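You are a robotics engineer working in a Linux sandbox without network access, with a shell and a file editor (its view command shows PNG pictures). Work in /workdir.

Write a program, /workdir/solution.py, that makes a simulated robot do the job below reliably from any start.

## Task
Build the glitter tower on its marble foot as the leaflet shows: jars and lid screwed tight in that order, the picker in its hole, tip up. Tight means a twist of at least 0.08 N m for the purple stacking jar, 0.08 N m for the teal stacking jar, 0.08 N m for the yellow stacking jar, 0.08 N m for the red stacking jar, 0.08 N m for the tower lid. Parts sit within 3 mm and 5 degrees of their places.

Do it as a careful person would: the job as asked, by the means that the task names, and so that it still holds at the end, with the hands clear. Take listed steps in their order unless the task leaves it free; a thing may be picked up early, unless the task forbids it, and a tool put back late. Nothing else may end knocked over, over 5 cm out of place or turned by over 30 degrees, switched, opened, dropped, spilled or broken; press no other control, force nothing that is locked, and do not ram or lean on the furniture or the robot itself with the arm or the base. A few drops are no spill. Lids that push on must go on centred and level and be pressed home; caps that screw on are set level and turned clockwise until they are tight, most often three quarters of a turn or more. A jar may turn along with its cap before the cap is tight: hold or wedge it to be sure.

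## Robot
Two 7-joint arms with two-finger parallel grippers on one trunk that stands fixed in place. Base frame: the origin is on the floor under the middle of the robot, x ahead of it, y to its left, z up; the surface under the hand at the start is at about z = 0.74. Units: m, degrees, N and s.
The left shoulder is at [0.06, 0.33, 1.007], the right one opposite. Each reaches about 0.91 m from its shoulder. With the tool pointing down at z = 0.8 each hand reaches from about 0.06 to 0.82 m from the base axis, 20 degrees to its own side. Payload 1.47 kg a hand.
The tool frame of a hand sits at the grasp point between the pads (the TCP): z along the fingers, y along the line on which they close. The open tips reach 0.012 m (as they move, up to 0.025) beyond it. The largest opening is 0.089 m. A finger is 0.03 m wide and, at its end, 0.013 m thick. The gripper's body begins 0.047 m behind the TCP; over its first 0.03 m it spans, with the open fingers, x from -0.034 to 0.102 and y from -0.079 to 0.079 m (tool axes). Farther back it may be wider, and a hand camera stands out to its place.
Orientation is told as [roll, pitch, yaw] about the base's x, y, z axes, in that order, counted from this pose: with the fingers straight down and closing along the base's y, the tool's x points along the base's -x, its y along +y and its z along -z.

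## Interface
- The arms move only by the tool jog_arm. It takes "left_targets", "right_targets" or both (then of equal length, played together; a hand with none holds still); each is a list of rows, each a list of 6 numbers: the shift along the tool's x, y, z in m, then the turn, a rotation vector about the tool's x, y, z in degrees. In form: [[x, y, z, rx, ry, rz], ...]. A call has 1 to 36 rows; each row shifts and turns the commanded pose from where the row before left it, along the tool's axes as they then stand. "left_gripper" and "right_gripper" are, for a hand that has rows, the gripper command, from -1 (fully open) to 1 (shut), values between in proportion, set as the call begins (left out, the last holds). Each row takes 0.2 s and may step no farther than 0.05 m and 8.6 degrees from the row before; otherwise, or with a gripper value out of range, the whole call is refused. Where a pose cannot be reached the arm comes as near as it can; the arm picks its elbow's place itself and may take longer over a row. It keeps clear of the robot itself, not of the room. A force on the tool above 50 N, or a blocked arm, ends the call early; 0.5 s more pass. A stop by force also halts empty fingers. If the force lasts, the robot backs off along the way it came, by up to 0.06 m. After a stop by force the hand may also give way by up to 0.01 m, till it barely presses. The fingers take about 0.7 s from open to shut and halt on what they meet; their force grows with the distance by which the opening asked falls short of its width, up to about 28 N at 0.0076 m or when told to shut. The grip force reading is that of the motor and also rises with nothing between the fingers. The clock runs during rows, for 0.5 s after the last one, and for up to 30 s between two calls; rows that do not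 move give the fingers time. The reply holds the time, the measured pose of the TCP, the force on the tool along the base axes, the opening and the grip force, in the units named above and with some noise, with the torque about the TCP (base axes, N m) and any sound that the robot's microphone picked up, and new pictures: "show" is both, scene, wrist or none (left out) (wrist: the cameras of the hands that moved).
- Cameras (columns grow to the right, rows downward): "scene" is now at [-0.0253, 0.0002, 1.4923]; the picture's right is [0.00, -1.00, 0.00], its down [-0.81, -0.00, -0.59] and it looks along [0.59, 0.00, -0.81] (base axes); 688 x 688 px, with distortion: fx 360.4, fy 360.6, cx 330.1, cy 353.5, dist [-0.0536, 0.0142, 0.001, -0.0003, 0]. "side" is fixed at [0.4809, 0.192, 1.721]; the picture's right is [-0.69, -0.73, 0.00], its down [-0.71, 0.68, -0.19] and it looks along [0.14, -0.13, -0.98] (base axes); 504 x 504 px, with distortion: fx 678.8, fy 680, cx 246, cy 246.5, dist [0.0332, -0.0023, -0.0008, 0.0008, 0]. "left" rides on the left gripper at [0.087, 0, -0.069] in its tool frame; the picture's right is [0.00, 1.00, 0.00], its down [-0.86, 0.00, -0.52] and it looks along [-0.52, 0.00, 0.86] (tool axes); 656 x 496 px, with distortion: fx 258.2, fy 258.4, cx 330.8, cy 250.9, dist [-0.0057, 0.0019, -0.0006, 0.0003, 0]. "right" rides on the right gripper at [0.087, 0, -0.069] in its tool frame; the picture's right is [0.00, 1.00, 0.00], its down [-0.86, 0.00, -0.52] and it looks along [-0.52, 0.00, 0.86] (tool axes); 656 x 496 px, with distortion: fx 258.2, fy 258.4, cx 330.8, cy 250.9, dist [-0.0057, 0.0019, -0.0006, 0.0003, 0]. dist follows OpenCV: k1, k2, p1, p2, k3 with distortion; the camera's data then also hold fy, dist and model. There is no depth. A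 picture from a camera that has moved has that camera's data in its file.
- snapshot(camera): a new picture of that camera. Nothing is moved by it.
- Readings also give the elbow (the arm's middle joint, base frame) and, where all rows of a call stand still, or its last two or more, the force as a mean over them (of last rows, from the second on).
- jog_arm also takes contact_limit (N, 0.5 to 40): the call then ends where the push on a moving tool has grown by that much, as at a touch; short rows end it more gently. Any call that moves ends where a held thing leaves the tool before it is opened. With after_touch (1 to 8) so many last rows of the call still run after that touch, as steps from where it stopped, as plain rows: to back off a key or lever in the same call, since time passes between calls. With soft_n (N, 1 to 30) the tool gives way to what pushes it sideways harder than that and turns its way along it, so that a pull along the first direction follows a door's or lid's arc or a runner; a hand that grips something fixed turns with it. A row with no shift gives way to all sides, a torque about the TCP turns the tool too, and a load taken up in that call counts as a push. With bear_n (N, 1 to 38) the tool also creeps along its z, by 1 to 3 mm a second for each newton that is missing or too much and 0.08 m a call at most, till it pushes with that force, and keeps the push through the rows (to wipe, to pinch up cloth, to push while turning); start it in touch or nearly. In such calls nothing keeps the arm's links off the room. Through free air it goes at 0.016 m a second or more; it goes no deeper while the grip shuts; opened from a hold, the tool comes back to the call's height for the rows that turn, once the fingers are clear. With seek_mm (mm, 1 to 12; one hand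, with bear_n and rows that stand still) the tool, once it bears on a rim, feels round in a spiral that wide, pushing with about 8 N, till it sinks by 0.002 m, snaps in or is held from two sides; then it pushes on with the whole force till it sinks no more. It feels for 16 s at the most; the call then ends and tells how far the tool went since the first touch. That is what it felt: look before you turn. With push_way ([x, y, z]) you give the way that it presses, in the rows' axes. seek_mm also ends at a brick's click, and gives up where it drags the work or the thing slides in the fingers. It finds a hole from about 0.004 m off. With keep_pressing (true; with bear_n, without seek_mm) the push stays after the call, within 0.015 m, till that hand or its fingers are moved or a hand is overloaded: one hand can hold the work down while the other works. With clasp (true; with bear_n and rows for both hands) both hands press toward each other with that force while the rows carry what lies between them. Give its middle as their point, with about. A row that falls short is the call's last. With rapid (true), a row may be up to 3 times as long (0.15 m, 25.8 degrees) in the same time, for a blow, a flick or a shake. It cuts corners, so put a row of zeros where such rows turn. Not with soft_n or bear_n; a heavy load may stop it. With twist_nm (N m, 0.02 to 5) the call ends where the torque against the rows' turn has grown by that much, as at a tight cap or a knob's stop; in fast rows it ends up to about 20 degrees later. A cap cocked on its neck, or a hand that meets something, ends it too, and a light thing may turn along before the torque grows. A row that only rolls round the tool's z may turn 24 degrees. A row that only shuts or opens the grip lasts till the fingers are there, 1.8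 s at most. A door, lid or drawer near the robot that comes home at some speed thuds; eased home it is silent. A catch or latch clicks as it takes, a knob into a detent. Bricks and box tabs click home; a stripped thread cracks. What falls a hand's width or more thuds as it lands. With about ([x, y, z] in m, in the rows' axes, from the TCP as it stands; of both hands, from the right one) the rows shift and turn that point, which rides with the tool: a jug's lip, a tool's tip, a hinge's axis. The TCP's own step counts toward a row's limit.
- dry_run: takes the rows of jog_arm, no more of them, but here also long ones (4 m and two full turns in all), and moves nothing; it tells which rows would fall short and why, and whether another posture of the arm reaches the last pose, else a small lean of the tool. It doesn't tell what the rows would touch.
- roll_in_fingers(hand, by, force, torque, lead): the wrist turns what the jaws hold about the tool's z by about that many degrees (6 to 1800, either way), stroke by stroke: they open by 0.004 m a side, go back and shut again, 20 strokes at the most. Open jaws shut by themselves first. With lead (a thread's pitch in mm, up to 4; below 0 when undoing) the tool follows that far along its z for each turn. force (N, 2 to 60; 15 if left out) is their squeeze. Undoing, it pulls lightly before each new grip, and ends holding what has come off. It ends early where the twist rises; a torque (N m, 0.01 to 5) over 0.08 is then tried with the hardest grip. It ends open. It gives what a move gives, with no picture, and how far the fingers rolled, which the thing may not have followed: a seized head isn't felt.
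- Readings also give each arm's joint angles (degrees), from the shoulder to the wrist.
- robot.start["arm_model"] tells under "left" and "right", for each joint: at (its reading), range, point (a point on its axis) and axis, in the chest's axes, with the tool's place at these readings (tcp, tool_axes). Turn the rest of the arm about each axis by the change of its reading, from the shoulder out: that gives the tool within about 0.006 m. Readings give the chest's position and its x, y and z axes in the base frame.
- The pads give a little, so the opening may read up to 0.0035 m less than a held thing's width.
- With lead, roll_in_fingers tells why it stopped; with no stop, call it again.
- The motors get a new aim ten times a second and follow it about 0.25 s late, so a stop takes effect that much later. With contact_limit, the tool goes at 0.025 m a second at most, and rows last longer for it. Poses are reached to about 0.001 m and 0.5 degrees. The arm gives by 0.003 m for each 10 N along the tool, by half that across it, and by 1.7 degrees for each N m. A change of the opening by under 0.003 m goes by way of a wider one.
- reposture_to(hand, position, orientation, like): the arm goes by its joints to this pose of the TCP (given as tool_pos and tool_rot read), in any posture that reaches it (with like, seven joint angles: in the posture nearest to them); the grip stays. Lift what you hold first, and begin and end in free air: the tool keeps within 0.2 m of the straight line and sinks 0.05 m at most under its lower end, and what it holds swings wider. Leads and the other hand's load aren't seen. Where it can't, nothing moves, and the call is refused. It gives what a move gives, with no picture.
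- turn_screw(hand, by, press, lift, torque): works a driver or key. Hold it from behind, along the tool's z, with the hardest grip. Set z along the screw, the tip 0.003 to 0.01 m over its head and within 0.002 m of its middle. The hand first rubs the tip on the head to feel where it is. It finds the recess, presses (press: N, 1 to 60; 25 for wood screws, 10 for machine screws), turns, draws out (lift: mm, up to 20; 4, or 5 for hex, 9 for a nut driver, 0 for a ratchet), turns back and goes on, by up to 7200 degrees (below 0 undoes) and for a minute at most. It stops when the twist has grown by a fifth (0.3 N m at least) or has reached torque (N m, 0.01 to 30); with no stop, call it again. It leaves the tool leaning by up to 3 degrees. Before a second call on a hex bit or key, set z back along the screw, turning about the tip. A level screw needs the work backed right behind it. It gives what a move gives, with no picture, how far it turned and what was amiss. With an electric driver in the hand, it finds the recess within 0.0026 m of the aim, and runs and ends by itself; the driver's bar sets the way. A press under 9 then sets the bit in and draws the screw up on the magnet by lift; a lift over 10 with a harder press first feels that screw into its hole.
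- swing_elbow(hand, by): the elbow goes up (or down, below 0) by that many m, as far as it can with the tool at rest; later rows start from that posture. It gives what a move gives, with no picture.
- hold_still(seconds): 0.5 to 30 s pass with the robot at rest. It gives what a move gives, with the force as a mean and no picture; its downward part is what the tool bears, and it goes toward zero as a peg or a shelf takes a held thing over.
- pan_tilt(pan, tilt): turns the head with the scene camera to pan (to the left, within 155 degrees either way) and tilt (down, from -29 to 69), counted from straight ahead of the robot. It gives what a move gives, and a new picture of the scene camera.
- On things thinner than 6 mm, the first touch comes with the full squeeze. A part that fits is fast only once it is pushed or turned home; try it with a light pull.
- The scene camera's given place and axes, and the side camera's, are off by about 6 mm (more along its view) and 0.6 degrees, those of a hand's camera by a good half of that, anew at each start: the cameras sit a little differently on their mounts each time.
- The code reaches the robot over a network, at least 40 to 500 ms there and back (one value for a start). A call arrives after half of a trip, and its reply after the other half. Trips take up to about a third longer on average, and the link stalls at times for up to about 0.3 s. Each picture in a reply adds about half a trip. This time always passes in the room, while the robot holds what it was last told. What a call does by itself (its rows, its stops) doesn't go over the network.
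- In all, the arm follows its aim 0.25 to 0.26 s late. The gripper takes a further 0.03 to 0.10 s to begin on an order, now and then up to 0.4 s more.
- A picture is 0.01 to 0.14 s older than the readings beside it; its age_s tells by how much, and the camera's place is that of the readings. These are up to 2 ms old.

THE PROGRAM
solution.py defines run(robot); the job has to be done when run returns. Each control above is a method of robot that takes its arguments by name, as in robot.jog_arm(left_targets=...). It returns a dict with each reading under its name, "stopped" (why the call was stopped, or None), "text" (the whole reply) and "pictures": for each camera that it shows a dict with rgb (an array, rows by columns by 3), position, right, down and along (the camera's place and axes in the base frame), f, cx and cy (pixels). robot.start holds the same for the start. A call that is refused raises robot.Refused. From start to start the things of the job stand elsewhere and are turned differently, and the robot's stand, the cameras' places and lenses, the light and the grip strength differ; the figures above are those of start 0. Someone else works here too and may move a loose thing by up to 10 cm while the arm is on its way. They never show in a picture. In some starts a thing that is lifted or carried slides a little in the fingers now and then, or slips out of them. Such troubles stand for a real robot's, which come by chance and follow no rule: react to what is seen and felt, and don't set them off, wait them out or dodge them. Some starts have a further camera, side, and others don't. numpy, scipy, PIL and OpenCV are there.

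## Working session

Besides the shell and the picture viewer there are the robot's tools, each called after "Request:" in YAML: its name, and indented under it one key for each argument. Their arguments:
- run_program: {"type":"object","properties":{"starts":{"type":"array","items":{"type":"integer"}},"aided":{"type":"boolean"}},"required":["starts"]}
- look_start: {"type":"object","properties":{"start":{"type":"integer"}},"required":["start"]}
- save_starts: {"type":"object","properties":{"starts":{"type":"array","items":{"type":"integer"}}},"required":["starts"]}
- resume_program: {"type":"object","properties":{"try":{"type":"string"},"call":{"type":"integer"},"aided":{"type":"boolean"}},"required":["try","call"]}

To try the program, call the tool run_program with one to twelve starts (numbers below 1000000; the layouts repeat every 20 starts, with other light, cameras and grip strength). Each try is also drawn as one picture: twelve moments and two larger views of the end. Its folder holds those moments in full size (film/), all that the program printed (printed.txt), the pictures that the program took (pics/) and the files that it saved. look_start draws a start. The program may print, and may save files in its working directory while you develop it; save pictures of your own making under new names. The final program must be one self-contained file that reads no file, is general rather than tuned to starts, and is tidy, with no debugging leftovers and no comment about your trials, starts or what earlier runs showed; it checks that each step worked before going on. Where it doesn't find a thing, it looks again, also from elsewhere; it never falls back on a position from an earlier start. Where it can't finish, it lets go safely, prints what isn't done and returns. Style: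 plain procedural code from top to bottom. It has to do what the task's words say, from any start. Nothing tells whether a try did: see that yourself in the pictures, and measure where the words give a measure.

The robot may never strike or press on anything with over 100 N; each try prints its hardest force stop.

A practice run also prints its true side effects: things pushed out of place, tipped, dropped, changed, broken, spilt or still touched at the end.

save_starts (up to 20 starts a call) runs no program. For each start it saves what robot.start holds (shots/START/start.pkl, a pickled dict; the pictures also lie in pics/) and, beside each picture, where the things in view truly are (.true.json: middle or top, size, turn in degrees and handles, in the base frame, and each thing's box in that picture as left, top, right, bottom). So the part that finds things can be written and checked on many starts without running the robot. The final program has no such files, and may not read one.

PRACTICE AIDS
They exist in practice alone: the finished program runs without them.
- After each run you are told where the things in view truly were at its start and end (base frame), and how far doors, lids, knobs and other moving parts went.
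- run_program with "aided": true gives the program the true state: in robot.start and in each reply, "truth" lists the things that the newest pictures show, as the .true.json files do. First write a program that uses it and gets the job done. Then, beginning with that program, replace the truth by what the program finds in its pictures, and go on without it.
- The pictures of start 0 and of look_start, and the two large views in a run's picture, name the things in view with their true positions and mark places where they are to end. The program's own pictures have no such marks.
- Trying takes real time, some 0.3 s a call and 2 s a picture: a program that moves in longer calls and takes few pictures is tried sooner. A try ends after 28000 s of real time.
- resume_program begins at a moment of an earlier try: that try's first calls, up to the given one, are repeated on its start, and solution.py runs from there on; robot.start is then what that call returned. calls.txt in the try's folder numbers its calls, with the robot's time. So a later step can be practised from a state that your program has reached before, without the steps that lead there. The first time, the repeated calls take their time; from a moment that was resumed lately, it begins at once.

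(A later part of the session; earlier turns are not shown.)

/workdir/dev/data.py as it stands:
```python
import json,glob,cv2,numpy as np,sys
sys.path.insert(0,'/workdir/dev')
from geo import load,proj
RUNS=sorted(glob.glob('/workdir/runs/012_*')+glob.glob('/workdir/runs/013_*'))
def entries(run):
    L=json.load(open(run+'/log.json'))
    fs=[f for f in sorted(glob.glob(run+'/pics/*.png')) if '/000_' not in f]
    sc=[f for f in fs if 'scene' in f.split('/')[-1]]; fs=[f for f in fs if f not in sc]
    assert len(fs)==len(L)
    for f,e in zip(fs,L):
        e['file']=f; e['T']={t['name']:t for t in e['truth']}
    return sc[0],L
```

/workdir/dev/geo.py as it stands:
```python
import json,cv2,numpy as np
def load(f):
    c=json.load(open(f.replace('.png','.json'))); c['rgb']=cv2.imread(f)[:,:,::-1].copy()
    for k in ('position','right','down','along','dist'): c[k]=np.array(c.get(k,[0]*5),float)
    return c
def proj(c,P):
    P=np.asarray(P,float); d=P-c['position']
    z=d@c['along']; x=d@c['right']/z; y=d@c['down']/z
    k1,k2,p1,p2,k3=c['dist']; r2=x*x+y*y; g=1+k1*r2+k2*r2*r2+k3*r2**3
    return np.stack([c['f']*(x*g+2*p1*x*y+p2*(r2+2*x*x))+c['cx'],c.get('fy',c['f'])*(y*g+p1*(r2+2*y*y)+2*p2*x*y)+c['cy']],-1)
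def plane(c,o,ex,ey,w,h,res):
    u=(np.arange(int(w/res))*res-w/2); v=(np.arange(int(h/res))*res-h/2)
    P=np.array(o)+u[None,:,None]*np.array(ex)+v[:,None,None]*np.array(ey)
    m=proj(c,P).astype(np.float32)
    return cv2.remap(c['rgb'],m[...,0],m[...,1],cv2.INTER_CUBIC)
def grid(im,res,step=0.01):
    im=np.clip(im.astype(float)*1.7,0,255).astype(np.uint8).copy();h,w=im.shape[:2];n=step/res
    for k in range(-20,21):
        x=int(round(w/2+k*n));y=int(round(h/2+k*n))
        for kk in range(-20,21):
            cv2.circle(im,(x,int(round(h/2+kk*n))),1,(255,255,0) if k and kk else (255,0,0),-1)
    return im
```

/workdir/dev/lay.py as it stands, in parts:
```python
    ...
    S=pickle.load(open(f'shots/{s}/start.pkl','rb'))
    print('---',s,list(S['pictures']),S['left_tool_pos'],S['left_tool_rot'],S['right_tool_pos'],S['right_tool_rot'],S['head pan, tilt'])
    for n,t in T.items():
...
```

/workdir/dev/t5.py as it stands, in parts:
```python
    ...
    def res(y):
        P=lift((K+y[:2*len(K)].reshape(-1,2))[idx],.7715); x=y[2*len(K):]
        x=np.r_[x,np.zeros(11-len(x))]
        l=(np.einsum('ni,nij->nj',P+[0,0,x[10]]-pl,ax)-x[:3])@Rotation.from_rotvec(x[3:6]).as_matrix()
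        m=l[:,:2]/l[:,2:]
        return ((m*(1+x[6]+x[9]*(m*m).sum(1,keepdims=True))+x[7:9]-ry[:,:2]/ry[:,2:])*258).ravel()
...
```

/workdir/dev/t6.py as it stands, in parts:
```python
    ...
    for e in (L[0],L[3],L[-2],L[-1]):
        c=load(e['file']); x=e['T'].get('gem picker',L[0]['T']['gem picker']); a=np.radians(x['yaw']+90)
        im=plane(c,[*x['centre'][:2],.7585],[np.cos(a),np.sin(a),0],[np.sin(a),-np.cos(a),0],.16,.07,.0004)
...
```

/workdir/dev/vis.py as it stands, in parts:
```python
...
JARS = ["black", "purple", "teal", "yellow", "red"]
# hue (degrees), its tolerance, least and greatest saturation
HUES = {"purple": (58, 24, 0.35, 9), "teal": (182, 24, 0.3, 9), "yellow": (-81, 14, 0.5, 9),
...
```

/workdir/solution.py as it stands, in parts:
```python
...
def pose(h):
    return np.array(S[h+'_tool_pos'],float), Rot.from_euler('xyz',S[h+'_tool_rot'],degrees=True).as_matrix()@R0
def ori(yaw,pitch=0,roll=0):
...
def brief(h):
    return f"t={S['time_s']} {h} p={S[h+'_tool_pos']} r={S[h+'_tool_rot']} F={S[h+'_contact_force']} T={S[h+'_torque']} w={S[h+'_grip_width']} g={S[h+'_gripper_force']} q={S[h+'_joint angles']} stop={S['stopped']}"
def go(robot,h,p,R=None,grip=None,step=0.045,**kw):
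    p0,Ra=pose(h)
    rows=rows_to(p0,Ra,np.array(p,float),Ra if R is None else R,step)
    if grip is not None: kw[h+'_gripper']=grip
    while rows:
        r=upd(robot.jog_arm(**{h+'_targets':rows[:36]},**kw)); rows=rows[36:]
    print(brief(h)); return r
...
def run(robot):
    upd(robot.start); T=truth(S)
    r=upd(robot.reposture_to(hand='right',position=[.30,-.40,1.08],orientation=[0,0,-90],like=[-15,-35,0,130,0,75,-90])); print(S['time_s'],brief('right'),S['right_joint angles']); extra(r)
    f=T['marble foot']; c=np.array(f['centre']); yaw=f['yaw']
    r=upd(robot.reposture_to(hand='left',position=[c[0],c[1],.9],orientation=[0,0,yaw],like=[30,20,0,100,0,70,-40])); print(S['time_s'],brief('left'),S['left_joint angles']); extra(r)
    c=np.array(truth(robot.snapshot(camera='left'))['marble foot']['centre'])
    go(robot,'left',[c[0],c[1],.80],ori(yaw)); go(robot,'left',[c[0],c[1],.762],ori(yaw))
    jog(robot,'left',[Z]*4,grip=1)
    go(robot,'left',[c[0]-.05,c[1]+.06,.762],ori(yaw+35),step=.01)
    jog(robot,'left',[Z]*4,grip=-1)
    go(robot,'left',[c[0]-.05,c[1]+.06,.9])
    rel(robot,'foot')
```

```bash
cd /workdir/dev && cat > main.py <<'EOF'
"""Build the glitter tower: black jar into the foot's socket, four jars and the lid screwed on, picker tip up in its hole.

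Poses are [x, y, z, roll, pitch, yaw] in the base frame (m, degrees). A part's place is [x, y, angle in radians].
"""
import cv2
import numpy as np
from scipy.optimize import least_squares
from scipy.spatial.transform import Rotation

# ---------------------------------------------------------------- the things of the job
TABLE = 0.74
AREA = (0.2, 1.1, -0.5, 0.6)
STACK = ["black", "purple", "teal", "yellow", "red", "lid"]
RADIUS, GLITTER_RADIUS, JAR_HEIGHT, LID_HEIGHT, NECK = 0.020, 0.014, 0.032, 0.014, 0.006
FOOT_HALF, FOOT_TOP, SOCKET_FLOOR = np.array([0.06, 0.04]), TABLE + 0.022, TABLE + 0.013
SOCKET_X, SOCKET_RADIUS, HOLE_X, HOLE_RADIUS = -0.020, 0.0215, 0.042, 0.0055
SHAFT, PICKER_RADIUS, REST_HEIGHT = 0.088, 0.0045, 0.014
# hue and its tolerance (degrees), least and greatest saturation
HUES = {"purple": (58, 24, 0.35, 9), "teal": (182, 24, 0.3, 9), "yellow": (-81, 14, 0.5, 9),
        "red": (3, 14, 0.6, 9), "lid": (19, 20, 0.2, 0.7), "picker": (-54, 16, 0.55, 9)}

# ---------------------------------------------------------------- the robot
SHOULDER = {"left": np.array([0.06, 0.33, 1.007]), "right": np.array([0.06, -0.33, 1.007])}
SIDE = {"left": 1, "right": -1}
FULL_OPENING, JAR_OPENING, PICKER_OPENING = 0.089, 0.058, 0.03
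PARK = {"left": [0.25, 0.45, 1.08, 0, 0, 200], "right": [0.22, -0.45, 1.08, 0, 0, -200]}
STILL = [[0.0] * 6]

robot = None
state = {}       # the newest readings
parts = {}       # name -> place, of the foot and of all that still lies loose
built = []       # what stands on the foot, from the bottom up
mounts = {}      # camera -> correction of its given place and axes
table_rgb = {}   # camera -> the table's colour as that camera shows it
maps = {}        # "table": where bare table has been seen; "room": distance to anything unknown


class Stuck(Exception):
    """A step failed in every way that was tried."""


# ---------------------------------------------------------------- small geometry
def unit(angle):
    return np.stack([np.cos(angle), np.sin(angle)], -1)


def lift(xy, z):
    xy = np.asarray(xy, float)
    return np.concatenate([xy, np.broadcast_to(z, xy.shape[:-1])[..., None]], -1)


def wrap(degrees):
    return (degrees + 180) % 360 - 180


def ramp(value, zero, one):
    return np.clip((value - zero) / (one - zero), 0, 1)


def gap(a, b):
    return float(np.hypot(a[0] - b[0], a[1] - b[1]))


def grid(area, step):
    return np.stack(np.meshgrid(np.arange(area[0], area[1], step), np.arange(area[2], area[3], step), indexing="ij"), -1)


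def turned(points, angle):
    return points @ np.array([[np.cos(angle), np.sin(angle)], [-np.sin(angle), np.cos(angle)]])


def box_distance(points, half):
    beyond = np.abs(points) - half
    return np.linalg.norm(np.maximum(beyond, 0), axis=-1) + np.minimum(beyond.max(-1), 0)


def on_foot(x):
    return parts["foot"][:2] + x * unit(parts["foot"][2])


def seat(level):
    return SOCKET_FLOOR + level * (JAR_HEIGHT - NECK)


def height(name):
    return LID_HEIGHT if name == "lid" else JAR_HEIGHT


def tower_top(count):
    return seat(count - 1) + height(STACK[count - 1]) if count else FOOT_TOP


CIRCLE = unit(np.arange(48) * np.pi / 24)


# ---------------------------------------------------------------- pictures
def camera_frame(view):
    fix = mounts.get(view["camera"], np.zeros(6))
    return view["place"] + view["axes"] @ fix[:3], view["axes"] @ Rotation.from_rotvec(fix[3:]).as_matrix()


def sample(view, image, points, outside=0.0):
    """The image's values where the view shows a two-dimensional array of points."""
    place, axes = camera_frame(view)
    local = (points - place) @ axes
    depth = np.maximum(local[..., 2], 1e-3)
    x, y = local[..., 0] / depth, local[..., 1] / depth
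    r2 = x * x + y * y
    k1, k2, p1, p2, k3 = view["dist"]
    gain = 1 + r2 * (k1 + r2 * (k2 + r2 * k3))
    u = view["f"] * (x * gain + 2 * p1 * x * y + p2 * (r2 + 2 * x * x)) + view["cx"] - 0.5
    v = view["fy"] * (y * gain + 2 * p2 * x * y + p1 * (r2 + 2 * y * y)) + view["cy"] - 0.5
    u, v = (np.where(r2 < 3, w, -9).astype(np.float32) for w in (u, v))
    return cv2.remap(image, u, v, cv2.INTER_LINEAR, borderValue=(outside,) * 3)


def make_view(camera, picture):
    """A picture with its camera data and its colours, counted from the table's green so that light and cast drop out."""
    rgb = np.asarray(picture["rgb"], np.float32)
    if camera != "scene":
        rgb = rgb[:int(0.85 * len(rgb))]  # the gripper's body fills the rest
    view = {"camera": camera, "place": np.array(picture["position"], float),
            "axes": np.array([picture["right"], picture["down"], picture["along"]], float).T,
            "f": picture["f"], "fy": picture.get("fy", picture["f"]), "cx": picture["cx"], "cy": picture["cy"],
            "dist": picture.get("dist", [0] * 5)}
    smooth = cv2.GaussianBlur(rgb, (0, 0), 0.8) + 4
    if camera not in table_rgb:
        seen = sample(view, smooth, lift(grid((0.42, 0.75, -0.12, 0.25), 0.004), TABLE)).reshape(-1, 3)
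        seen = seen[seen.min(1) > 30]
        tint = np.log(seen[:, [0, 2]] / seen[:, [1]])
        votes = cv2.GaussianBlur(np.histogram2d(*tint.T, 60, [[-0.6, 0.6]] * 2)[0], (0, 0), 1)
        peak = np.array(np.unravel_index(votes.argmax(), votes.shape)) * 0.02 - 0.59
        table_rgb[camera] = np.median(seen[np.linalg.norm(tint - peak, axis=1) < 0.06], axis=0)
    log = np.log(smooth / table_rgb[camera])
    red, blue, light = log[..., 0] - log[..., 1], log[..., 2] - log[..., 1], log.mean(2)
    view["colour"] = np.dstack([red, blue, light])
    view["hue"], view["saturation"] = np.degrees(np.arctan2(blue - 0.15, red - 0.12)), np.hypot(red - 0.12, blue - 0.15)
    view["green"] = ramp(red, 0.11, 0.05) * ramp(np.hypot(red, 0.6 * blue), 0.16, 0.10) * ramp(light, -1.2, -0.9)
    view["white"] = ((rgb + 4) / table_rgb[camera] * np.float32([0.887, 1, 0.861])).min(2)
    return view


def look(camera):
    return make_view(camera, robot.snapshot(camera=camera)["pictures"][camera])


def colour_mask(view, name):
    light, saturation = view["colour"][..., 2], view["saturation"]
    if name == "black":
        return ramp(light, -0.45, -0.75) * ramp(saturation, 0.35, 0.2)
    if name == "foot":
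        return ramp(light, -1.0, -0.7) * ramp(saturation, 0.25, 0.15) * (1 - view["green"])
    hue, tolerance, low, high = HUES[name]
    return (ramp(np.abs(wrap(view["hue"] - hue)), 1.2 * tolerance, 0.8 * tolerance)
            * ramp(saturation, 0.8 * low, 1.2 * low) * ramp(saturation, 1.1 * high, 0.9 * high))


def unlike(view, points, weights):
    """How far each pixel's colour is from the colour at these points."""
    own = np.median(sample(view, view["colour"], points).reshape(-1, 3), axis=0)
    return np.tanh(np.linalg.norm((view["colour"] - own) * np.float32(weights), axis=2))


def fit_outline(view, field, points, normals, top, bottom, place, window):
    """Shift, turn and grow an upright prism's outline onto the edges where the field rises outward.

    Gives the place, the growth and the share of the outline that lies on an edge.
    """
    place, growth = np.array(place, float), 0.0
    eye = camera_frame(view)[0]
    pixel = np.linalg.norm(eye - lift(place[:2], top)) / view["f"]
    for span in np.maximum([window, window / 2, 0, 0], 2.5 * pixel):
        arm, out = turned(points, place[2]), turned(normals, place[2])
        at = place[:2] + arm + growth * out
        z = np.where(((eye[:2] - at) * out).sum(1) > 0, bottom, top)
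        steps = np.arange(-span - pixel, span + pixel, pixel / 4)
        profile = sample(view, field, lift(at[:, None] + steps[:, None] * out[:, None], z[:, None]), np.nan)
        slope = np.nan_to_num(cv2.Sobel(cv2.GaussianBlur(profile, (0, 1), 2.0), cv2.CV_32F, 1, 0, ksize=1))
        best = slope[:, 2:-2].argmax(1) + 2
        before, peak, after = (slope[np.arange(len(at)), best + k] for k in (-1, 0, 1))
        found = steps[best] + np.clip(0.5 * (before - after) / np.minimum(before - 2 * peak + after, -1e-9), -1, 1) * pixel / 4
        sharp = (peak > max(0.3 * np.percentile(peak, 70), 0.004)) & (best > 2) & (best < len(steps) - 3)
        design = np.column_stack([out, arm[:, 0] * out[:, 1] - arm[:, 1] * out[:, 0], np.ones(len(at))])
        change = np.zeros(4)
        for scale in np.geomspace(span, 0.5 * pixel, 6):
            weight = sharp / (1 + ((found - design @ change) / scale) ** 2) ** 2
            change = np.linalg.solve(design.T @ (design * weight[:, None]) + np.diag([1e-3, 1e-3, 1e-6, 1]),
                                     design.T @ (weight * found) - [0, 0, 0, growth])
        place, growth = place + change[:3], growth + change[3]
    return place, growth, np.mean(sharp & (np.abs(found - design @ change) < max(0.7 * pixel, 0.0005)))


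def fit_round(view, name, xy, base, share=0.7):
    """The place and apparent growth of an upright jar (by its glitter) or lid near xy, standing at this height, or None."""
    top = base + height(name) - 0.0005
    radius = RADIUS if name == "lid" else GLITTER_RADIUS
    face = CIRCLE * radius * np.array([0.3, 0.7])[:, None, None]
    field = unlike(view, lift(xy[:2] + face, top), (2.5, 2.5, 0)) if name == "lid" else view["white"]
    bottom = base + 0.0005 if name == "lid" else top
    place, growth, good = fit_outline(view, field, CIRCLE * radius, CIRCLE, top, bottom, [*xy[:2], 0], 0.004)
    coloured = sample(view, colour_mask(view, name), lift(place[:2] + face, top)).mean()
    return (place, growth) if min(good, coloured) >= share and abs(growth) < 0.0016 else None


def band_kernel(distance, inner, outer):
    kernel = ((distance >= inner) & (distance <= outer)).astype(np.float32)
    return kernel / kernel.sum()


def find_round(view, name, base=TABLE):
    radius = RADIUS if name == "lid" else GLITTER_RADIUS
    cells = grid(AREA, 0.002)
    mask = sample(view, colour_mask(view, name), lift(cells, base + height(name)))
    distance = np.linalg.norm(grid((-0.026, 0.027) * 2, 0.002), axis=-1) - radius
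    score = cv2.filter2D(mask, -1, band_kernel(distance, -1, -0.002) - 0.8 * band_kernel(distance, 0.001, 0.004))
    peaks = np.argwhere((score == cv2.dilate(score, np.ones((9, 9)))) & (score > 0.4))
    for peak in sorted(map(tuple, peaks), key=lambda p: -score[p])[:5]:
        fit = fit_round(view, name, cells[peak], base)
        # The leaflet's drawings have no table around them.
        if fit and (base > TABLE or sample(view, view["green"], lift(fit[0][:2] + CIRCLE[None] * 0.03, TABLE)).mean() > 0.45):
            return fit[0]
    return None


def fit_foot(view, place, window=0.004):
    """The foot's place near a guess, from the edges of its top and of the openings in it, or None."""
    along = np.linspace(-0.9, 0.9, 20)[:, None]
    sides = [(FOOT_HALF * (normal + along * normal[::-1]), np.tile(normal, (len(along), 1)))
             for normal in np.array([[1., 0], [-1, 0], [0, 1], [0, -1]])]
    sides.append(([HOLE_X, 0] + HOLE_RADIUS * CIRCLE[::3], -CIRCLE[::3]))
    if not built:
        sides.append(([SOCKET_X, 0] + SOCKET_RADIUS * CIRCLE, -CIRCLE))
    points, normals = (np.vstack(each) for each in zip(*sides))
    field = unlike(view, lift(place[:2] + turned(grid((0.008, 0.055, -0.034, 0.035), 0.004), place[2]), FOOT_TOP), (5, 2, 1.8))
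    place, growth, good = fit_outline(view, field, points, normals, FOOT_TOP, FOOT_TOP, place, window)
    rings = place[:2] + HOLE_X * unit(place[2]) + CIRCLE * np.array([0.002, 0.009])[:, None, None]
    hole, around = np.median(sample(view, view["colour"], lift(rings, FOOT_TOP))[..., 2], axis=1)
    return place if good > 0.45 and abs(growth) < 0.002 and around - hole > 0.25 else None


def find_foot(view):
    cells = grid(AREA, 0.004)
    marble, green = (sample(view, image, lift(cells, FOOT_TOP)) for image in (colour_mask(view, "foot"), view["green"]))
    guesses = []
    for angle in np.radians(np.arange(0, 180, 9)):
        distance = box_distance(turned(grid((-0.092, 0.093) * 2, 0.004), -angle), FOOT_HALF)
        score = cv2.filter2D(marble, -1, band_kernel(distance, -0.018, -0.002)) * cv2.filter2D(green, -1, band_kernel(distance, 0.002, 0.018))
        guesses.append((score.max(), *cells[np.unravel_index(score.argmax(), score.shape)], angle))
    score, x, y, angle = max(guesses)
    for flip in (0, np.pi) if score > 0.25 else ():
        place = fit_foot(view, np.array([x, y, angle + flip]), 0.009)
        if place is not None:
            return place
    return None


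def find_picker(view, z):
    """The butt's place and the direction to the tip, for a picker that lies level at this height, or None."""
    cells = grid(AREA, 0.0015)
    count, labels, stats, _ = cv2.connectedComponentsWithStats((sample(view, colour_mask(view, "picker"), lift(cells, z)) > 0.5).astype(np.uint8))
    for label in np.flatnonzero((stats[:, cv2.CC_STAT_AREA] > 150) & (stats[:, cv2.CC_STAT_AREA] < 600)):
        points = cells[labels == label]
        middle = points.mean(0)
        _, spread, (along, across) = np.linalg.svd(points - middle, full_matrices=False)
        reach = (points - middle) @ along
        length = np.ptp(reach) + 0.0015
        if not (0.075 < length < 0.1 and spread[0] > 6 * spread[1]):
            continue
        middle = middle + along * (reach.max() + reach.min()) / 2
        ends = middle + np.outer([1, -1], length / 2 + np.linspace(0.005, 0.016, 8))[..., None] * along
        beyond = sample(view, view["green"], lift(ends, z), np.nan).mean(1)
        beside = sample(view, view["green"], lift(middle + CIRCLE[None] * 0.05, z)).mean()
        if abs(beyond[0] - beyond[1]) > 0.35 and beside > 0.5:
            along = along * np.sign(beyond[1] - beyond[0])
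            return np.array([*(middle - along * SHAFT / 2), np.arctan2(along[1], along[0])])
    return None


def find(view, name):
    if name == "foot":
        return find_foot(view)
    if name == "picker":
        return find_picker(view, TABLE + REST_HEIGHT + PICKER_RADIUS)
    return find_round(view, name)


def calibrate(views):
    """Correct each camera's mount so that all its sightings of the jars agree with those of the others."""
    cameras = sorted({view["camera"] for view in views})
    marks, newest, sightings = [], {}, []
    for view in views:
        eye, axes = camera_frame(view)
        for name in STACK[:-1]:
            place = find_round(view, name)
            if place is None:
                continue
            if name not in newest or gap(place, marks[newest[name]]) > 0.04:
                newest[name] = len(marks)
                marks.append(place[:2])
            ray = (lift(place[:2], TABLE + JAR_HEIGHT - 0.0005) - eye) @ axes
            sightings.append((cameras.index(view["camera"]), newest[name], view["place"], view["axes"], ray[:2] / ray[2]))
    if len(sightings) < 8:
        raise Stuck("too few jars were seen to check the cameras")
    camera, mark, places, axes, rays = (np.array(column) for column in zip(*sightings))

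    def misses(x):
        fixes, points = x[:6 * len(cameras)].reshape(-1, 6), x[6 * len(cameras):].reshape(-1, 2)
        local = np.einsum("ni,nij->nj", lift(points[mark], TABLE + JAR_HEIGHT - 0.0005) - places, axes) - fixes[camera, :3]
        local = Rotation.from_rotvec(fixes[camera, 3:]).apply(local, inverse=True)
        return np.r_[((local[:, :2] / local[:, 2:] - rays) / 0.0007).ravel(), (fixes / np.repeat([0.006, 0.012], 3)).ravel()]

    solution = least_squares(misses, np.r_[np.zeros(6 * len(cameras)), np.ravel(marks)], loss="soft_l1", x_scale=0.001).x
    mounts.update(zip(cameras, solution[:6 * len(cameras)].reshape(-1, 6)))


# ---------------------------------------------------------------- free room
MAP_STEP = 0.005
MAP = grid(AREA, MAP_STEP)


def part_distance(name, place, xy):
    """Distance on the table's plane from points to a part (the picker with its rest)."""
    local = turned(xy - place[:2], -place[2])
    if name == "foot":
        return box_distance(local, FOOT_HALF)
    if name == "picker":
        return box_distance(local - [0.057, 0], [0.058, 0.016])
    return np.linalg.norm(local, axis=-1) - RADIUS


def update_maps(view):
    """Note the bare table in a view. What stands on it or behind it, and is no part of the job, is an obstacle."""
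    table = maps.setdefault("table", np.zeros(MAP.shape[:2], np.uint8))
    table |= cv2.morphologyEx((sample(view, view["green"], lift(MAP, TABLE)) > 0.6).astype(np.uint8), cv2.MORPH_OPEN, np.ones((5, 5)))
    known = table.copy()
    for name, place in parts.items():
        known |= part_distance(name, place, MAP) < 0.025
    _, labels, stats, _ = cv2.connectedComponentsWithStats(known)
    outline = cv2.findNonZero((labels == 1 + stats[1:, cv2.CC_STAT_AREA].argmax()).astype(np.uint8))
    behind_robot = np.int32([[[0, -40]], [[MAP.shape[1], -40]]])
    top, top_and_front = (cv2.fillConvexPoly(np.zeros_like(known), cv2.convexHull(points), 1)
                          for points in (outline, np.vstack([outline, behind_robot])))
    free = cv2.morphologyEx(known | (top_and_front - top), cv2.MORPH_CLOSE, np.ones((5, 5)))
    maps["room"] = MAP_STEP * (cv2.distanceTransform(free, cv2.DIST_L2, 5) - cv2.distanceTransform(1 - free, cv2.DIST_L2, 5))


def observe(view):
    """Update all loose parts that a view shows, and give their names."""
    found = {name: find(view, name) for name in ["foot", "picker"] + STACK if name not in built}
    found = {name: place for name, place in found.items() if place is not None}
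    parts.update(found)
    update_maps(view)
    return set(found)


def gripper_points(opening):
    """Points on the fingers, their links, the body, the camera and the wrist, in the tool's frame."""
    half = opening / 2
    boxes = [(0.015, -0.015, half + 0.013, half, 0.024, 0), (0.015, -0.015, half + 0.022, half, 0, -0.02),
             (0.02, -0.02, half + 0.035, half, -0.02, -0.07), (0.036, -0.036, 0.05, 0, -0.047, -0.15),
             (0.105, 0.036, 0.03, 0, -0.047, -0.1), (0.045, -0.045, 0.045, 0, -0.15, -0.25)]
    points = np.vstack([np.stack(np.meshgrid(*(np.linspace(a, b, 2 + int((a - b) / 0.015)) for a, b in zip(box[::2], box[1::2]))), -1).reshape(-1, 3)
                        for box in boxes])
    return np.vstack([points, points * [1, -1, 1]])


def clearance(pose, shape, ignore=None, levels=None):
    """The least distance from the gripper at a pose to the parts, a tower of so many levels and all else on the table."""
    points = pose[:3] + shape @ tool_axes(pose).T
    xy, z = points[:, :2], points[:, 2]
    cell = np.clip(np.round((xy - MAP[0, 0]) / MAP_STEP).astype(int), 0, np.array(MAP.shape[:2]) - 1)
    least = np.min(maps["room"][cell[:, 0], cell[:, 1]] + 0.4 * np.maximum(z - TABLE - 0.03, 0))  # the leaflet leans back
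    solids = [(part_distance(name, place, xy), FOOT_TOP if name in ("foot", "picker") else TABLE + height(name))
              for name, place in parts.items() if name != ignore]
    if ignore != "tower":
        solids.append((np.linalg.norm(xy - on_foot(SOCKET_X), axis=1) - RADIUS, tower_top(len(built) if levels is None else levels)))
    for beside, top in solids:
        least = min(least, np.min(np.where((beside > 0) & (z > top), np.hypot(beside, z - top), np.maximum(beside, z - top))))
    return least


# ---------------------------------------------------------------- moving
def tool_axes(pose):
    return Rotation.from_euler("xyz", pose[3:], degrees=True).as_matrix() * [-1, 1, -1]


def tool(hand):
    return np.array([*state[hand + "_tool_pos"], *state[hand + "_tool_rot"]], float)


def at_height(pose, z):
    return np.array([pose[0], pose[1], z, *pose[3:]])


def bearing(hand, xy):
    return np.degrees(np.arctan2(xy[1] - SHOULDER[hand][1], xy[0] - SHOULDER[hand][0]))


def wrist_roll(hand, pose):
    """The last joint's angle at a pose; it is zero with the hand's camera turned away from the shoulder."""
    return wrap(SIDE[hand] * (pose[5] - bearing(hand, pose)) - 175)


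def stretch(hand, pose):
    """Distance from shoulder to wrist at a pose; the straight arm spans 0.649 m."""
    local = (SHOULDER[hand] - pose[:3]) @ tool_axes(pose) + [0, 0, 0.247]
    return np.hypot(np.hypot(local[0], local[1]) - 0.076, local[2])


def within_reach(hand, pose):
    pose = np.array(pose, float)
    while stretch(hand, pose) > 0.641:
        pose[:2] -= 0.002 * unit(np.radians(bearing(hand, pose)))
    return pose


def jog(hand, rows, opening=None, **options):
    """Play rows, in as many calls as they need; gives why they were stopped, or None."""
    if opening is not None:
        options[hand + "_gripper"] = 1 - 2 * opening / FULL_OPENING
    for first in range(0, len(rows), 36):
        state.update(robot.jog_arm(**{hand + "_targets": rows[first:first + 36]}, **options))
        if state["stopped"]:
            break
    return state["stopped"]


def move(hand, goal, step=0.03, **options):
    """Go straight to a pose, easing in and out, and turning the way round that the last joint allows."""
    start = tool(hand)
    change = np.array(goal, float) - start
    change[5] = wrap(change[5])
    if abs(change[5]) > 20 or gap(start, goal) > 0.05:
        roll = state[hand + "_joint angles"][6] - SIDE[hand] * (bearing(hand, goal) - bearing(hand, start))
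        change[5] = min(change[5] + np.array([-360, 0, 360]), key=lambda turn: abs(roll + SIDE[hand] * turn))
    count = int(max(np.linalg.norm(change[:3]) / step, np.linalg.norm(change[3:]) / 5.2)) + 1
    share = np.linspace(0, 1, count + 1)
    if "contact_limit" not in options:
        share = share * share * (3 - 2 * share)
    poses = start + share[:, None] * change
    rows = [[*map(float, (b[:3] - a[:3]) @ tool_axes(a)), *map(float, Rotation.from_matrix(tool_axes(a).T @ tool_axes(b)).as_rotvec(degrees=True))]
            for a, b in zip(poses, poses[1:])]
    return jog(hand, rows, **options)


def miss(hand, goal):
    """How far the tool is from a pose, a degree counting as a millimetre."""
    error = np.array(goal, float) - tool(hand)
    return max(np.linalg.norm(error[:3]), np.linalg.norm(wrap(error[3:])) / 1000)


def settle(hand, goal, tolerance=0.0006):
    for _ in range(6):
        if miss(hand, goal) < tolerance or move(hand, goal, 0.01):
            break


def reposture(hand, pose):
    """Go to a pose by the joints, into the posture with the elbow up."""
    like = [-SIDE[hand] * bearing(hand, pose), 15, 0, 110, 0, 65, wrist_roll(hand, pose)]
    state.update(robot.reposture_to(hand=hand, position=[float(v) for v in pose[:3]],
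                                    orientation=[float(v) for v in wrap(np.array(pose[3:], float))], like=[float(v) for v in like]))


def safe_height():
    return max(0.85, tower_top(len(built)) + 0.055)


def rise(hand):
    """Go up till the hand and its load clear all the parts."""
    pose = tool(hand)
    if pose[2] < 0.81 and stretch(hand, at_height(pose, safe_height())) > 0.641 and move(hand, at_height(pose, 0.815)):
        return state["stopped"]
    return move(hand, within_reach(hand, at_height(pose, safe_height()))) if pose[2] < safe_height() - 0.005 else None


def parked(hand):
    return gap(tool(hand), PARK[hand]) < 0.02


def park(hand):
    if not parked(hand):
        rise(hand)
        if tool(hand)[2] < 1.0:
            move(hand, within_reach(hand, at_height(tool(hand), 1.0)))
        reposture(hand, np.array(PARK[hand], float))


def travel(hand, goal, opening=None):
    """Go to a pose over the top of all the parts, with the other arm out of the way; gives why it was stopped, or None."""
    park("right" if hand == "left" else "left")
    goal = within_reach(hand, goal)
    over = within_reach(hand, at_height(goal, max(goal[2], safe_height())))
    if parked(hand):
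        reposture(hand, within_reach(hand, at_height(over, 1.02)))
    elif miss(hand, goal) < 0.02:
        return move(hand, goal, opening=opening)
    if rise(hand) or move(hand, over, opening=opening):
        return state["stopped"]
    joints = state[hand + "_joint angles"]
    if miss(hand, over) > 0.008 or abs(joints[2]) > 70:
        reposture(hand, over)
    return move(hand, goal) if miss(hand, goal) > 0.003 else None


def grip(hand, opening):
    jog(hand, STILL * 3, opening)
    return state[hand + "_grip_width"]


def holding(hand, diameter):
    return -0.0045 < state[hand + "_grip_width"] - diameter < 0.002 and state[hand + "_gripper_force"] > 5


def lower(hand, z, force):
    """Go down slowly till the hand touches or is at this height; gives whether it touched."""
    return bool(move(hand, at_height(tool(hand), z), 0.0012, contact_limit=force))


def release(hand, opening):
    """Take the push off the load, then open."""
    jog(hand, STILL * 4, bear_n=1)
    grip(hand, opening)


# ---------------------------------------------------------------- finding the parts
def survey():
    for hand in ("right", "left"):
        park(hand)
    views = [make_view("scene", robot.pan_tilt(pan=6, tilt=48)["pictures"]["scene"])]
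    observe(views[0])
    for hand in ("right", "left"):
        jars = [parts[name] for name in STACK[:-1] if name in parts] or [np.array([0.55, 0.05])]
        spot = min(jars, key=lambda place: abs(gap(place, SHOULDER[hand]) - 0.56))
        for turn in (60, 140, 220, 300):
            travel(hand, [*spot[:2], 0.89, 0, 0, bearing(hand, spot) + SIDE[hand] * turn], FULL_OPENING)
            views.append(look(hand))
    calibrate(views)
    maps.clear()
    for view in views:
        observe(view)
    for name in ["foot", "picker"] + STACK:
        if name not in parts:
            search(name)


def search(name):
    """Look for a part from one place after another."""
    spots = [("left", 0.55, 0.1, 60), ("left", 0.6, 0.0, 180), ("left", 0.62, 0.25, 300), ("left", 0.68, 0.2, 90),
             ("left", 0.5, 0.3, 180), ("right", 0.5, -0.1, -60), ("right", 0.55, -0.1, -200)]
    parts.pop(name, None) if name != "foot" else None
    for hand, x, y, turn in spots:
        travel(hand, [x, y, 1.05, 0, 0, bearing(hand, (x, y)) + turn], FULL_OPENING)
        if name in observe(look(hand)):
            return
    for hand in ("right", "left"):
        park(hand)
    if name not in observe(look("scene")):
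        raise Stuck(f"the {name} part was not found")


# ---------------------------------------------------------------- taking and moving parts
def finger_drop(pitch):
    """How far below the TCP the lowest corner of a nearly shut finger is."""
    return 0.024 * np.cos(np.radians(pitch)) + 0.015 * np.sin(np.radians(pitch))


def best_pose(hand, xy, tips_z, pitches, opening, ignore, levels=None):
    """The hand's pose over xy, with its fingertips at tips_z, that best keeps clear and at ease; and its clearance."""
    shape, best = gripper_points(opening), (-np.inf, None, -1.0)
    for pitch in pitches:
        for roll in range(-160, 161, 10):
            pose = np.array([*xy[:2], tips_z + finger_drop(pitch), 0, pitch, bearing(hand, xy) + SIDE[hand] * (roll + 175)])
            reach = stretch(hand, at_height(pose, pose[2] + 0.045))
            if reach > 0.638:
                continue
            room = clearance(pose, shape, ignore, levels)
            merit = min(room, 0.02) - 0.0002 * pitch - 0.00002 * abs(roll) - 0.0003 * max(abs(roll) - 130, 0) - 0.2 * max(reach - 0.615, 0)
            if merit > best[0]:
                best = (merit, pose, room)
    return best[1:]


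def grasp_pose(hand, name, pitches, levels=None):
    above_bottom = {"black": FOOT_TOP - SOCKET_FLOOR + 0.002, "lid": 0.003}.get(name, 0.005)
    return best_pose(hand, parts[name], TABLE + above_bottom, pitches, JAR_OPENING, name, levels)


def take(hand, name, pose):
    """Pick a jar or the lid off the table. Gives where its bottom's middle is in the tool's frame, or None."""
    if travel(hand, at_height(pose, pose[2] + 0.045), JAR_OPENING):
        return None
    if name not in observe(look(hand)):
        search(name)
        return None
    if gap(parts[name], pose) > 0.012 or clearance(np.r_[parts[name][:2], pose[2:]], gripper_points(JAR_OPENING), name) < 0.001:
        return None
    pose = np.r_[parts[name][:2], pose[2:]]
    settle(hand, at_height(pose, pose[2] + 0.035), 0.001)
    fit = fit_round(look(hand), name, pose, TABLE)
    if not fit or gap(fit[0], pose) > 0.002:
        return None
    if move(hand, at_height(pose, pose[2] + 0.002), 0.004, contact_limit=6):
        return None
    settle(hand, pose)
    grip(hand, 0)
    fit = fit_round(look(hand), name, pose, TABLE, 0.55) if holding(hand, 2 * RADIUS) else None
    if not fit:
        grip(hand, JAR_OPENING)
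        return None
    del parts[name]
    pose = tool(hand)
    return (lift(fit[0][:2], TABLE) - pose[:3]) @ tool_axes(pose)


def free_spot(hand, near):
    """A bare place on the table where the left hand can take a part straight from above."""
    bare = cv2.distanceTransform(maps["table"], cv2.DIST_L2, 5) * MAP_STEP
    for name, place in parts.items():
        bare = np.minimum(bare, part_distance(name, place, MAP))
    bare = np.minimum(bare, np.linalg.norm(MAP - on_foot(SOCKET_X), axis=-1) - 0.065)
    reach = {side: np.linalg.norm(MAP - SHOULDER[side][:2], axis=-1) for side in SIDE}
    merit = np.minimum(bare, 0.07) - 0.03 * np.linalg.norm(MAP - near[:2], axis=-1)
    merit[(reach["left"] > 0.68) | (reach["left"] < 0.45) | (reach[hand] > 0.72)] = -1
    return MAP[np.unravel_index(merit.argmax(), merit.shape)]


def bring_near(name):
    """Move a part that the left hand can't take from above to a free place where it can."""
    for hand in ("left", "right"):
        pose, room = grasp_pose(hand, name, range(0, 46, 5))
        if room > 0.003:
            break
    else:
        raise Stuck(f"the {name} part can't be reached")
    if take(hand, name, pose) is None:
        return
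    spot = free_spot(hand, pose)
    goal, _ = best_pose(hand, spot, pose[2] - finger_drop(pose[4]), [pose[4]], JAR_OPENING, name)
    if not travel(hand, at_height(goal, goal[2] + 0.012)):
        lower(hand, goal[2] - 0.004, 3)
        parts[name] = np.r_[spot, 0]
    grip(hand, JAR_OPENING)
    rise(hand)


def bring_foot_near():
    """Hook the shut fingers into the socket and draw the foot closer, if the arm can't work on it from above."""
    for _ in range(6):
        socket = on_foot(SOCKET_X)
        excess = max(gap(socket, SHOULDER["left"]) - 0.68, gap(on_foot(HOLE_X), SHOULDER["left"]) - 0.70)
        if excess <= 0:
            return
        pose, room = best_pose("left", socket, FOOT_TOP - 0.006, range(20, 41, 5), 0, "tower")
        if pose is None:
            break
        pose[5] = bearing("left", socket) + 180
        travel("left", at_height(pose, pose[2] + 0.025), 0)
        if "foot" not in observe(look("left")):
            search("foot")
        if gap(on_foot(SOCKET_X), socket) > 0.003:
            continue
        settle("left", at_height(pose, pose[2] + 0.01), 0.001)
        if lower("left", pose[2], 5):
            continue
        pull = unit(np.radians(pose[5])) * (excess + 0.025)
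        move("left", np.r_[pose[:2] + pull, pose[2:]], 0.004, contact_limit=25)
        move("left", np.r_[tool("left")[:2] - 0.004 * unit(np.radians(pose[5])), pose[2:]])
        rise("left")
        if "foot" not in observe(look("left")):
            search("foot")
    raise Stuck("the foot is out of reach")


# ---------------------------------------------------------------- building
def turning_range(axis, z):
    """The yaws at which a clockwise stroke over the tower begins and ends."""
    shape = gripper_points(JAR_OPENING)
    yaws = bearing("left", axis) + 175 + np.arange(135, -136, -15)
    rooms = np.array([clearance(np.array([*axis[:2], z, 0, 0, yaw]), shape, "tower") for yaw in yaws])
    free = np.r_[False, rooms >= min(0.004, np.median(rooms)), False]
    first, last = max(np.flatnonzero(free[1:] != free[:-1]).reshape(-1, 2), key=np.ptp)
    return yaws[first], yaws[last - 1]


def find_axis(view):
    """Where the next part has to go: the socket's middle, or that of the top jar."""
    if not built:
        place = fit_foot(view, parts["foot"])
        place = find_foot(view) if place is None else place
        if place is None:
            return None
        parts["foot"] = place
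        return on_foot(SOCKET_X)
    fit = fit_round(view, built[-1], on_foot(SOCKET_X), seat(len(built) - 1), 0.55)
    place = fit[0] if fit else find_round(view, built[-1], seat(len(built) - 1))
    return None if place is None else place[:2]


def set_on(name, held):
    """Carry the held part over the tower and lower it till it touches. Gives the tower's axis, or None."""
    level = len(built)
    axis, drop = on_foot(SOCKET_X), held[2]
    yaw = turning_range(axis, seat(level) + drop)[0] if level else bearing("left", axis) + 180
    pose = np.array([*axis, tower_top(level) + drop, 0, 0, yaw])
    for _ in range(6):
        if travel("left", at_height(pose, pose[2] + 0.05)) or not holding("left", 2 * RADIUS):
            return None
        view = look("left")
        axis = find_axis(view)
        if axis is None:
            return None
        far_off = gap(axis, pose) > 0.008
        pose[:2] = axis - (tool_axes(pose) @ held)[:2]
        if far_off:
            continue
        move("left", at_height(pose, pose[2] + 0.004), 0.012)
        settle("left", at_height(pose, pose[2] + 0.003), 0.0005)
        touched = lower("left", seat(level) + drop - 0.003, 6 if level == 0 else 3)
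        if touched and (level or tool("left")[2] < seat(0) + drop + 0.002):
            return axis
    return None


def screw_down(axis):
    """Turn the held part clockwise, pressing it down so that the tower below can't turn along, till it is tight."""
    for stroke in range(6):
        z = tool("left")[2]
        first, last = turning_range(axis, z)
        if stroke:
            release("left", JAR_OPENING)
            move("left", [*axis, z, 0, 0, first])
            settle("left", [*axis, z, 0, 0, first])
            grip("left", 0)
        count = int((first - last) / 15) + 1
        stopped = jog("left", [[0, 0, 0, 0, 0, float(first - last) / count]] * count, bear_n=16 if stroke else 6, twist_nm=0.13)
        if stopped and "tw" in stopped:
            return True
    return False


def add_level(name):
    for _ in range(10):
        if name not in parts:
            search(name)
        pose, room = grasp_pose("left", name, [0])
        if room < 0.003:
            bring_near(name)
            continue
        held = take("left", name, pose)
        if held is None:
            continue
        axis = set_on(name, held)
        if axis is None:
            raise Stuck(f"the {name} part could not be set on")
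        if built and not screw_down(axis):
            raise Stuck(f"the {name} part did not get tight")
        release("left", JAR_OPENING)
        built.append(name)
        rise("left")
        return
    raise Stuck(f"the {name} part could not be taken")


def stand_picker():
    lying = TABLE + REST_HEIGHT + PICKER_RADIUS
    for _ in range(8):
        place = parts["picker"]
        pose = np.array([*(place[:2] + 0.04 * unit(place[2])), lying + 0.017, 0, 0, np.degrees(place[2])])
        travel("right", at_height(pose, pose[2] + 0.04), PICKER_OPENING)
        if "picker" not in observe(look("right")):
            search("picker")
            continue
        if gap(parts["picker"], place) > 0.0015:
            continue
        move("right", at_height(pose, pose[2] + 0.002), 0.004, contact_limit=5)
        settle("right", pose)
        grip("right", 0)
        if holding("right", 2 * PICKER_RADIUS):
            break
        grip("right", PICKER_OPENING)
    else:
        raise Stuck("the picker could not be taken")
    del parts["picker"]
    rise("right")
    offer = np.array([0.5, -0.02, 1.0, 0, -45, 90])
    move("right", at_height(np.r_[offer[:3], tool("right")[3:]], 1.0))
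    state.update(robot.reposture_to(hand="right", position=offer[:3].tolist(), orientation=offer[3:].tolist(), like=[34, 5, -12, 125, 55, 51, 76]))
    settle("right", offer)
    axes = tool_axes(tool("right"))
    up, middle = -axes[:, 0], tool("right")[:3] + 0.017 * axes[:, 2]
    meet = np.array([*(middle + up * 0.046), 45, 0, 180])
    away = np.r_[up * 0.07, 0, 0, 0]
    grip("left", 0.04)
    state.update(robot.reposture_to(hand="left", position=(meet + away)[:3].tolist(), orientation=meet[3:].tolist(), like=[40, 5, -10, 120, 55, 48, -5]))
    look("left")
    move("left", meet, 0.004, contact_limit=5)
    settle("left", meet, 0.0005)
    grip("left", 0)
    grip("right", 0.04)
    look("right")
    move("right", tool("right") - np.r_[0.06 * axes[:, 2], 0, 0, 0])
    look("right")
    look("left")
    park("right")
    drop = 0.046 + 0.04
    hole = on_foot(HOLE_X)
    pose = np.array([*hole, FOOT_TOP + drop, 0, 0, np.degrees(parts["foot"][2]) + 180])
    pose[5] += np.clip(wrist_roll("left", pose), -150, 150) - wrist_roll("left", pose)
    move("left", at_height(np.r_[tool("left")[:3], 0, 0, 180], 1.03))
    move("left", within_reach("left", at_height(pose, 1.0)))
    move("left", at_height(pose, pose[2] + 0.03))
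    place = fit_foot(look("left"), parts["foot"])
    if place is not None:
        parts["foot"] = place
    pose[:2] = on_foot(HOLE_X)
    move("left", at_height(pose, pose[2] + 0.004), 0.012)
    settle("left", at_height(pose, pose[2] + 0.003), 0.0005)
    look("left")
    lower("left", pose[2] - 0.025, 4)
    grip("left", PICKER_OPENING)
    move("left", at_height(tool("left"), 0.93))


def run(given_robot):
    global robot
    robot = given_robot
    for store in (state, parts, built, mounts, table_rgb, maps):
        store.clear()
    state.update(robot.start)
    try:
        survey()
        bring_foot_near()
        for level, name in enumerate(STACK):
            for _ in range(4):
                if name in parts and grasp_pose("left", name, [0], level)[1] < 0.003:
                    bring_near(name)
        for name in STACK:
            add_level(name)
        stand_picker()
        park("left")
    except Stuck as reason:
        print("Not done:", reason)
EOF
cat > debug.py <<'EOF'


# ================= debug hooks (development only)
import functools, time as _time
_last = {}
def _fmt(v):
    if isinstance(v, np.ndarray): return '[' + ' '.join('%.4f' % x if abs(x) < 2 else '%.0f' % x for x in v.ravel()[:8]) + ']'
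    if isinstance(v, (tuple, list)): return '(' + ','.join(_fmt(x) for x in v[:6]) + ')'
    if isinstance(v, dict): return '{..}'
    if isinstance(v, float): return '%.4f' % v
    return str(v)[:70]
_log = open('trace.txt', 'w')
_depth = [0]
def _say(*a):
    _log.write('%6.1f #%d ' % (state.get('time_s', 0), _calls[0]) + '  ' * _depth[0] + ' '.join(map(str, a)) + '\n'); _log.flush()
def _trace(f):
    @functools.wraps(f)
    def g(*a, **k):
        _say('>', f.__name__, *map(_fmt, a), *('%s=%s' % (n, _fmt(v)) for n, v in k.items())); _depth[0] += 1
        try: r = f(*a, **k)
        finally: _depth[0] -= 1
        _say('<', f.__name__, _fmt(r)); return r
    return g
def _result(f):
    @functools.wraps(f)
    def g(*a, **k):
        r = f(*a, **k)
        if not _quiet[0]: _say('=', f.__name__, *map(_fmt, a), '->', _fmt(r))
        return r
    return g
_quiet = [0]
def _mute(f):
    @functools.wraps(f)
    def g(*a, **k):
        _quiet[0] += 1
        try: r = f(*a, **k)
        finally: _quiet[0] -= 1
        if f.__name__ == 'observe': _say('= observe', ' '.join('%s%s' % (n, _fmt(parts[n]) if n in parts else '') for n in sorted(r)))
        if f.__name__ == 'calibrate': _say('= mounts', {c: (m[:3] * 1000).round(1).tolist() + np.degrees(m[3:]).round(2).tolist() for c, m in mounts.items()})
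        return r
    return g
_calls = [0]
class _Spy:
    def __init__(s, r): s._r = r; s.start = r.start; s.Refused = r.Refused
    def __getattr__(s, n):
        def f(**k):
            try: r = getattr(s._r, n)(**k)
            except s.Refused as e:
                _say('REFUSED', n, e); raise
            _calls[0] += 1
            h = k.get('hand') or ('left' if 'left_targets' in k else 'right' if 'right_targets' in k else None)
            o = {a: (round(b, 2) if isinstance(b, float) else b) for a, b in k.items() if 'targets' not in a and a not in ('hand', 'position', 'orientation', 'like')}
            t = ''
            if h:
                t = '%s n%d %s r%s F%s T%s w%s g%s q%s' % (h[0], len(k.get(h + '_targets', [])), r[h + '_tool_pos'], r[h + '_tool_rot'], r[h + '_contact_force'], r[h + '_torque'], r[h + '_grip_width'], r[h + '_gripper_force'], [round(x) for x in r[h + '_joint angles']])
                t = t.replace(', ', ',')
            x = [l[:200] for l in r['text'].split('\n') if l and not l.startswith(('time_s', 'left_', 'right_', 'chest', 'head pan', 'left joints', 'right joints', 'truth', 'taken', 'stopped: None'))] if h else []
            _say(n[:4], t, o or '', *(['!!'] + x if x else []))
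            if 'truth' in r and n == 'snapshot':
                T = r['truth']; T = T['things'] if isinstance(T, dict) else T
                for x in T:
                    v = (x['centre'], x.get('tilt'), x.get('yaw'))
                    if _last.get(x['name']) != v and 'leaflet' not in x['name'] and 'switch' not in x['name']:
                        _last[x['name']] = v; _say('   TRUE', x['name'], *v)
            return r
        return f
for _n in ('survey search take bring_near bring_foot_near set_on screw_down add_level stand_picker park take_picker hand_over insert_picker put_down let_go check_tower unscrew set_upright').split():
    if _n in globals(): globals()[_n] = _trace(globals()[_n])
for _n in 'fit_round fit_foot find_axis grasp_pose free_spot turning_range held_offset'.split():
    if _n in globals(): globals()[_n] = _result(globals()[_n])
for _n in 'observe calibrate'.split(): globals()[_n] = _mute(globals()[_n])
_run = run
def run(r):
    t = _time.time()
    try: _run(_Spy(r))
    finally:
        print('cpu', round(_time.time() - t), 'built', len(built))
        if 'room' in maps: cv2.imwrite('room.png', cv2.resize(np.dstack([np.clip(128 + maps['room'] * 1500, 0, 255), maps['table'] * 200, (maps['room'] < 0) * 255]).astype(np.uint8)[::-1, ::-1], None, fx=2, fy=2))
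EOF
cat > build.sh <<'EOF'
#!/bin/sh
cd /workdir && cat dev/main.py dev/debug.py $1 > solution.py && python3 -m py_compile solution.py
EOF
chmod +x build.sh && ./build.sh
cat > t8.py <<'EOF'
from data import *
import main as m,time
t0=time.time(); n=0
for run in RUNS:
    m.table_rgb.clear(); m.mounts.clear(); m.parts.clear(); m.maps.clear()
    sc,L=entries(run); T0={}
    for e in L[:6]: T0.update(e['T'])
    o=''
    for f,T,tag,h in [(sc,T0,'scene','scene')]+[(e['file'],e['T'],e['tag'],e['hand']) for e in L[:8]+L[-2:]]:
        v=m.make_view(h,load(f)); n+=1
        p=m.find(v,'foot'); x=T.get('marble foot')
        o+=' F'+('-' if p is None else '?' if x is None else '%.0f/%.0f'%(1000*m.gap(p,x['centre']),m.wrap(np.degrees(p[2])-x['yaw'])))
        p=m.find(v,'picker'); x=T.get('gem picker')
        o+=' P'+('-' if p is None else '?' if x is None else '%.0f/%.0f'%(1000*m.gap(p[:2]+.0575*m.unit(p[2]),x['centre']),m.wrap(np.degrees(p[2])-x['yaw']-90)))+' |'
    print(run[-7:],o)
print((time.time()-t0)/n)
EOF
python3 t8.py
```

```text
start12  F12/-1 P- | F7/-1 P7/0 | F- P7/-0 | F2/-1 P3/-0 | F2/-0 P4/0 | F4/-0 P4/-0 | F3/-0 P- | F3/-0 P- | F3/0 P- | F- P6/-1 | F- P6/-1 |
_start4  F14/-1 P- | F- P3/0 | F- P3/0 | F3/-1 P5/1 | F4/-0 P6/-0 | F4/-0 P5/-0 | F3/-0 P2/-0 | F4/-0 P- | F3/-0 P- | F- P3/1 | F- P4/1 |
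_start5  F16/-0 P8/1 | F5/-0 P1/0 | F- P3/0 | F2/-1 P2/-0 | F4/-0 P1/-1 | F1/-0 P4/-1 | F2/-1 P- | F- P- | F- P- | F- P2/-0 | F- P2/-0 |
_start8  F22/1 P19/0 | F8/0 P6/0 | F- P7/-0 | F5/-0 P6/-1 | F5/-0 P5/-0 | F3/-1 P3/-1 | F2/-1 P- | F4/-1 P- | F4/-1 P- | F- P7/-0 | F- P7/-0 |
start21  F17/0 P- | F7/-0 P7/1 | F- P- | F5/-1 P7/0 | F6/-1 P4/1 | F2/-0 P1/0 | F4/-0 P- | F3/-0 P- | F4/-1 P- | F- P6/0 | F- P5/-0 |
start22  F11/-0 P8/1 | F4/-0 P3/-0 | F5/-0 P1/-0 | F6/-0 P6/0 | F1/-0 P- | F2/-0 P3/0 | F5/-0 P- | F2/0 P- | F- P- | F- P2/0 | F- P- |
start23  F- P- | F4/1 P5/1 | F- P4/0 | F3/-1 P3/0 | F2/-0 P1/0 | F2/-0 P3/-0 | F4/0 P- | F2/0 P1/-0 | F- P- | F- P5/1 | F- P4/-0 |
start26  F10/-0 P- | F2/-0 P1/1 | F- P1/1 | F2/-0 P3/0 | F2/-0 P4/1 | F4/-0 P6/1 | F2/-1 P2/1 | F4/-1 P- | F- P- | F- P1/1 | F- P1/1 |
start27  F7/0 P5/1 | F7/-0 P4/1 | F- P5/1 | F1/0 P4/1 | F1/0 P4/1 | F4/0 P6/0 | F4/0 P6/-0 | F- P- | F- P- | F- P5/1 | F- P5/0 |
start29  F12/1 P- | F6/1 P4/-0 | F- P4/0 | F1/1 P3/-0 | F2/0 P1/-0 | F3/0 P3/-0 | F5/1 P- | F2/0 P- | F2/0 P- | F- P1/0 | F- P1/1 |
start30  F- P- | F6/0 P8/-3 | F- P- | F- P1/-1 | F1/-0 P4/-3 | F3/0 P4/-2 | F3/-0 P- | F5/0 P- | F4/-0 P- | F4/0 P3/-1 | F- P3/-1 |
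start31  F7/0 P- | F5/-1 P4/1 | F- P6/1 | F1/-0 P0/1 | F1/0 P0/1 | F2/-0 P2/0 | F2/-0 P4/-0 | F1/-0 P- | F1/-0 P- | F3/0 P4/0 | F- P4/-0 |
start33  F12/0 P12/1 | F2/-0 P2/0 | F- P1/-0 | F2/180 P4/-1 | F2/-0 P5/-1 | F4/-0 P5/-0 | F3/-0 P4/-1 | F3/-0 P- | F3/0 P- | F2/-1 P2/-1 | F- P2/-0 |
start35  F19/1 P- | F8/-0 P3/0 | F- P- | F8/0 P4/0 | F5/-0 P3/0 | F7/0 P4/0 | F7/0 P4/0 | F7/-0 P2/-0 | F- P2/-0 | F- P2/-0 | F- P3/-0 |
0.824651811030004
```

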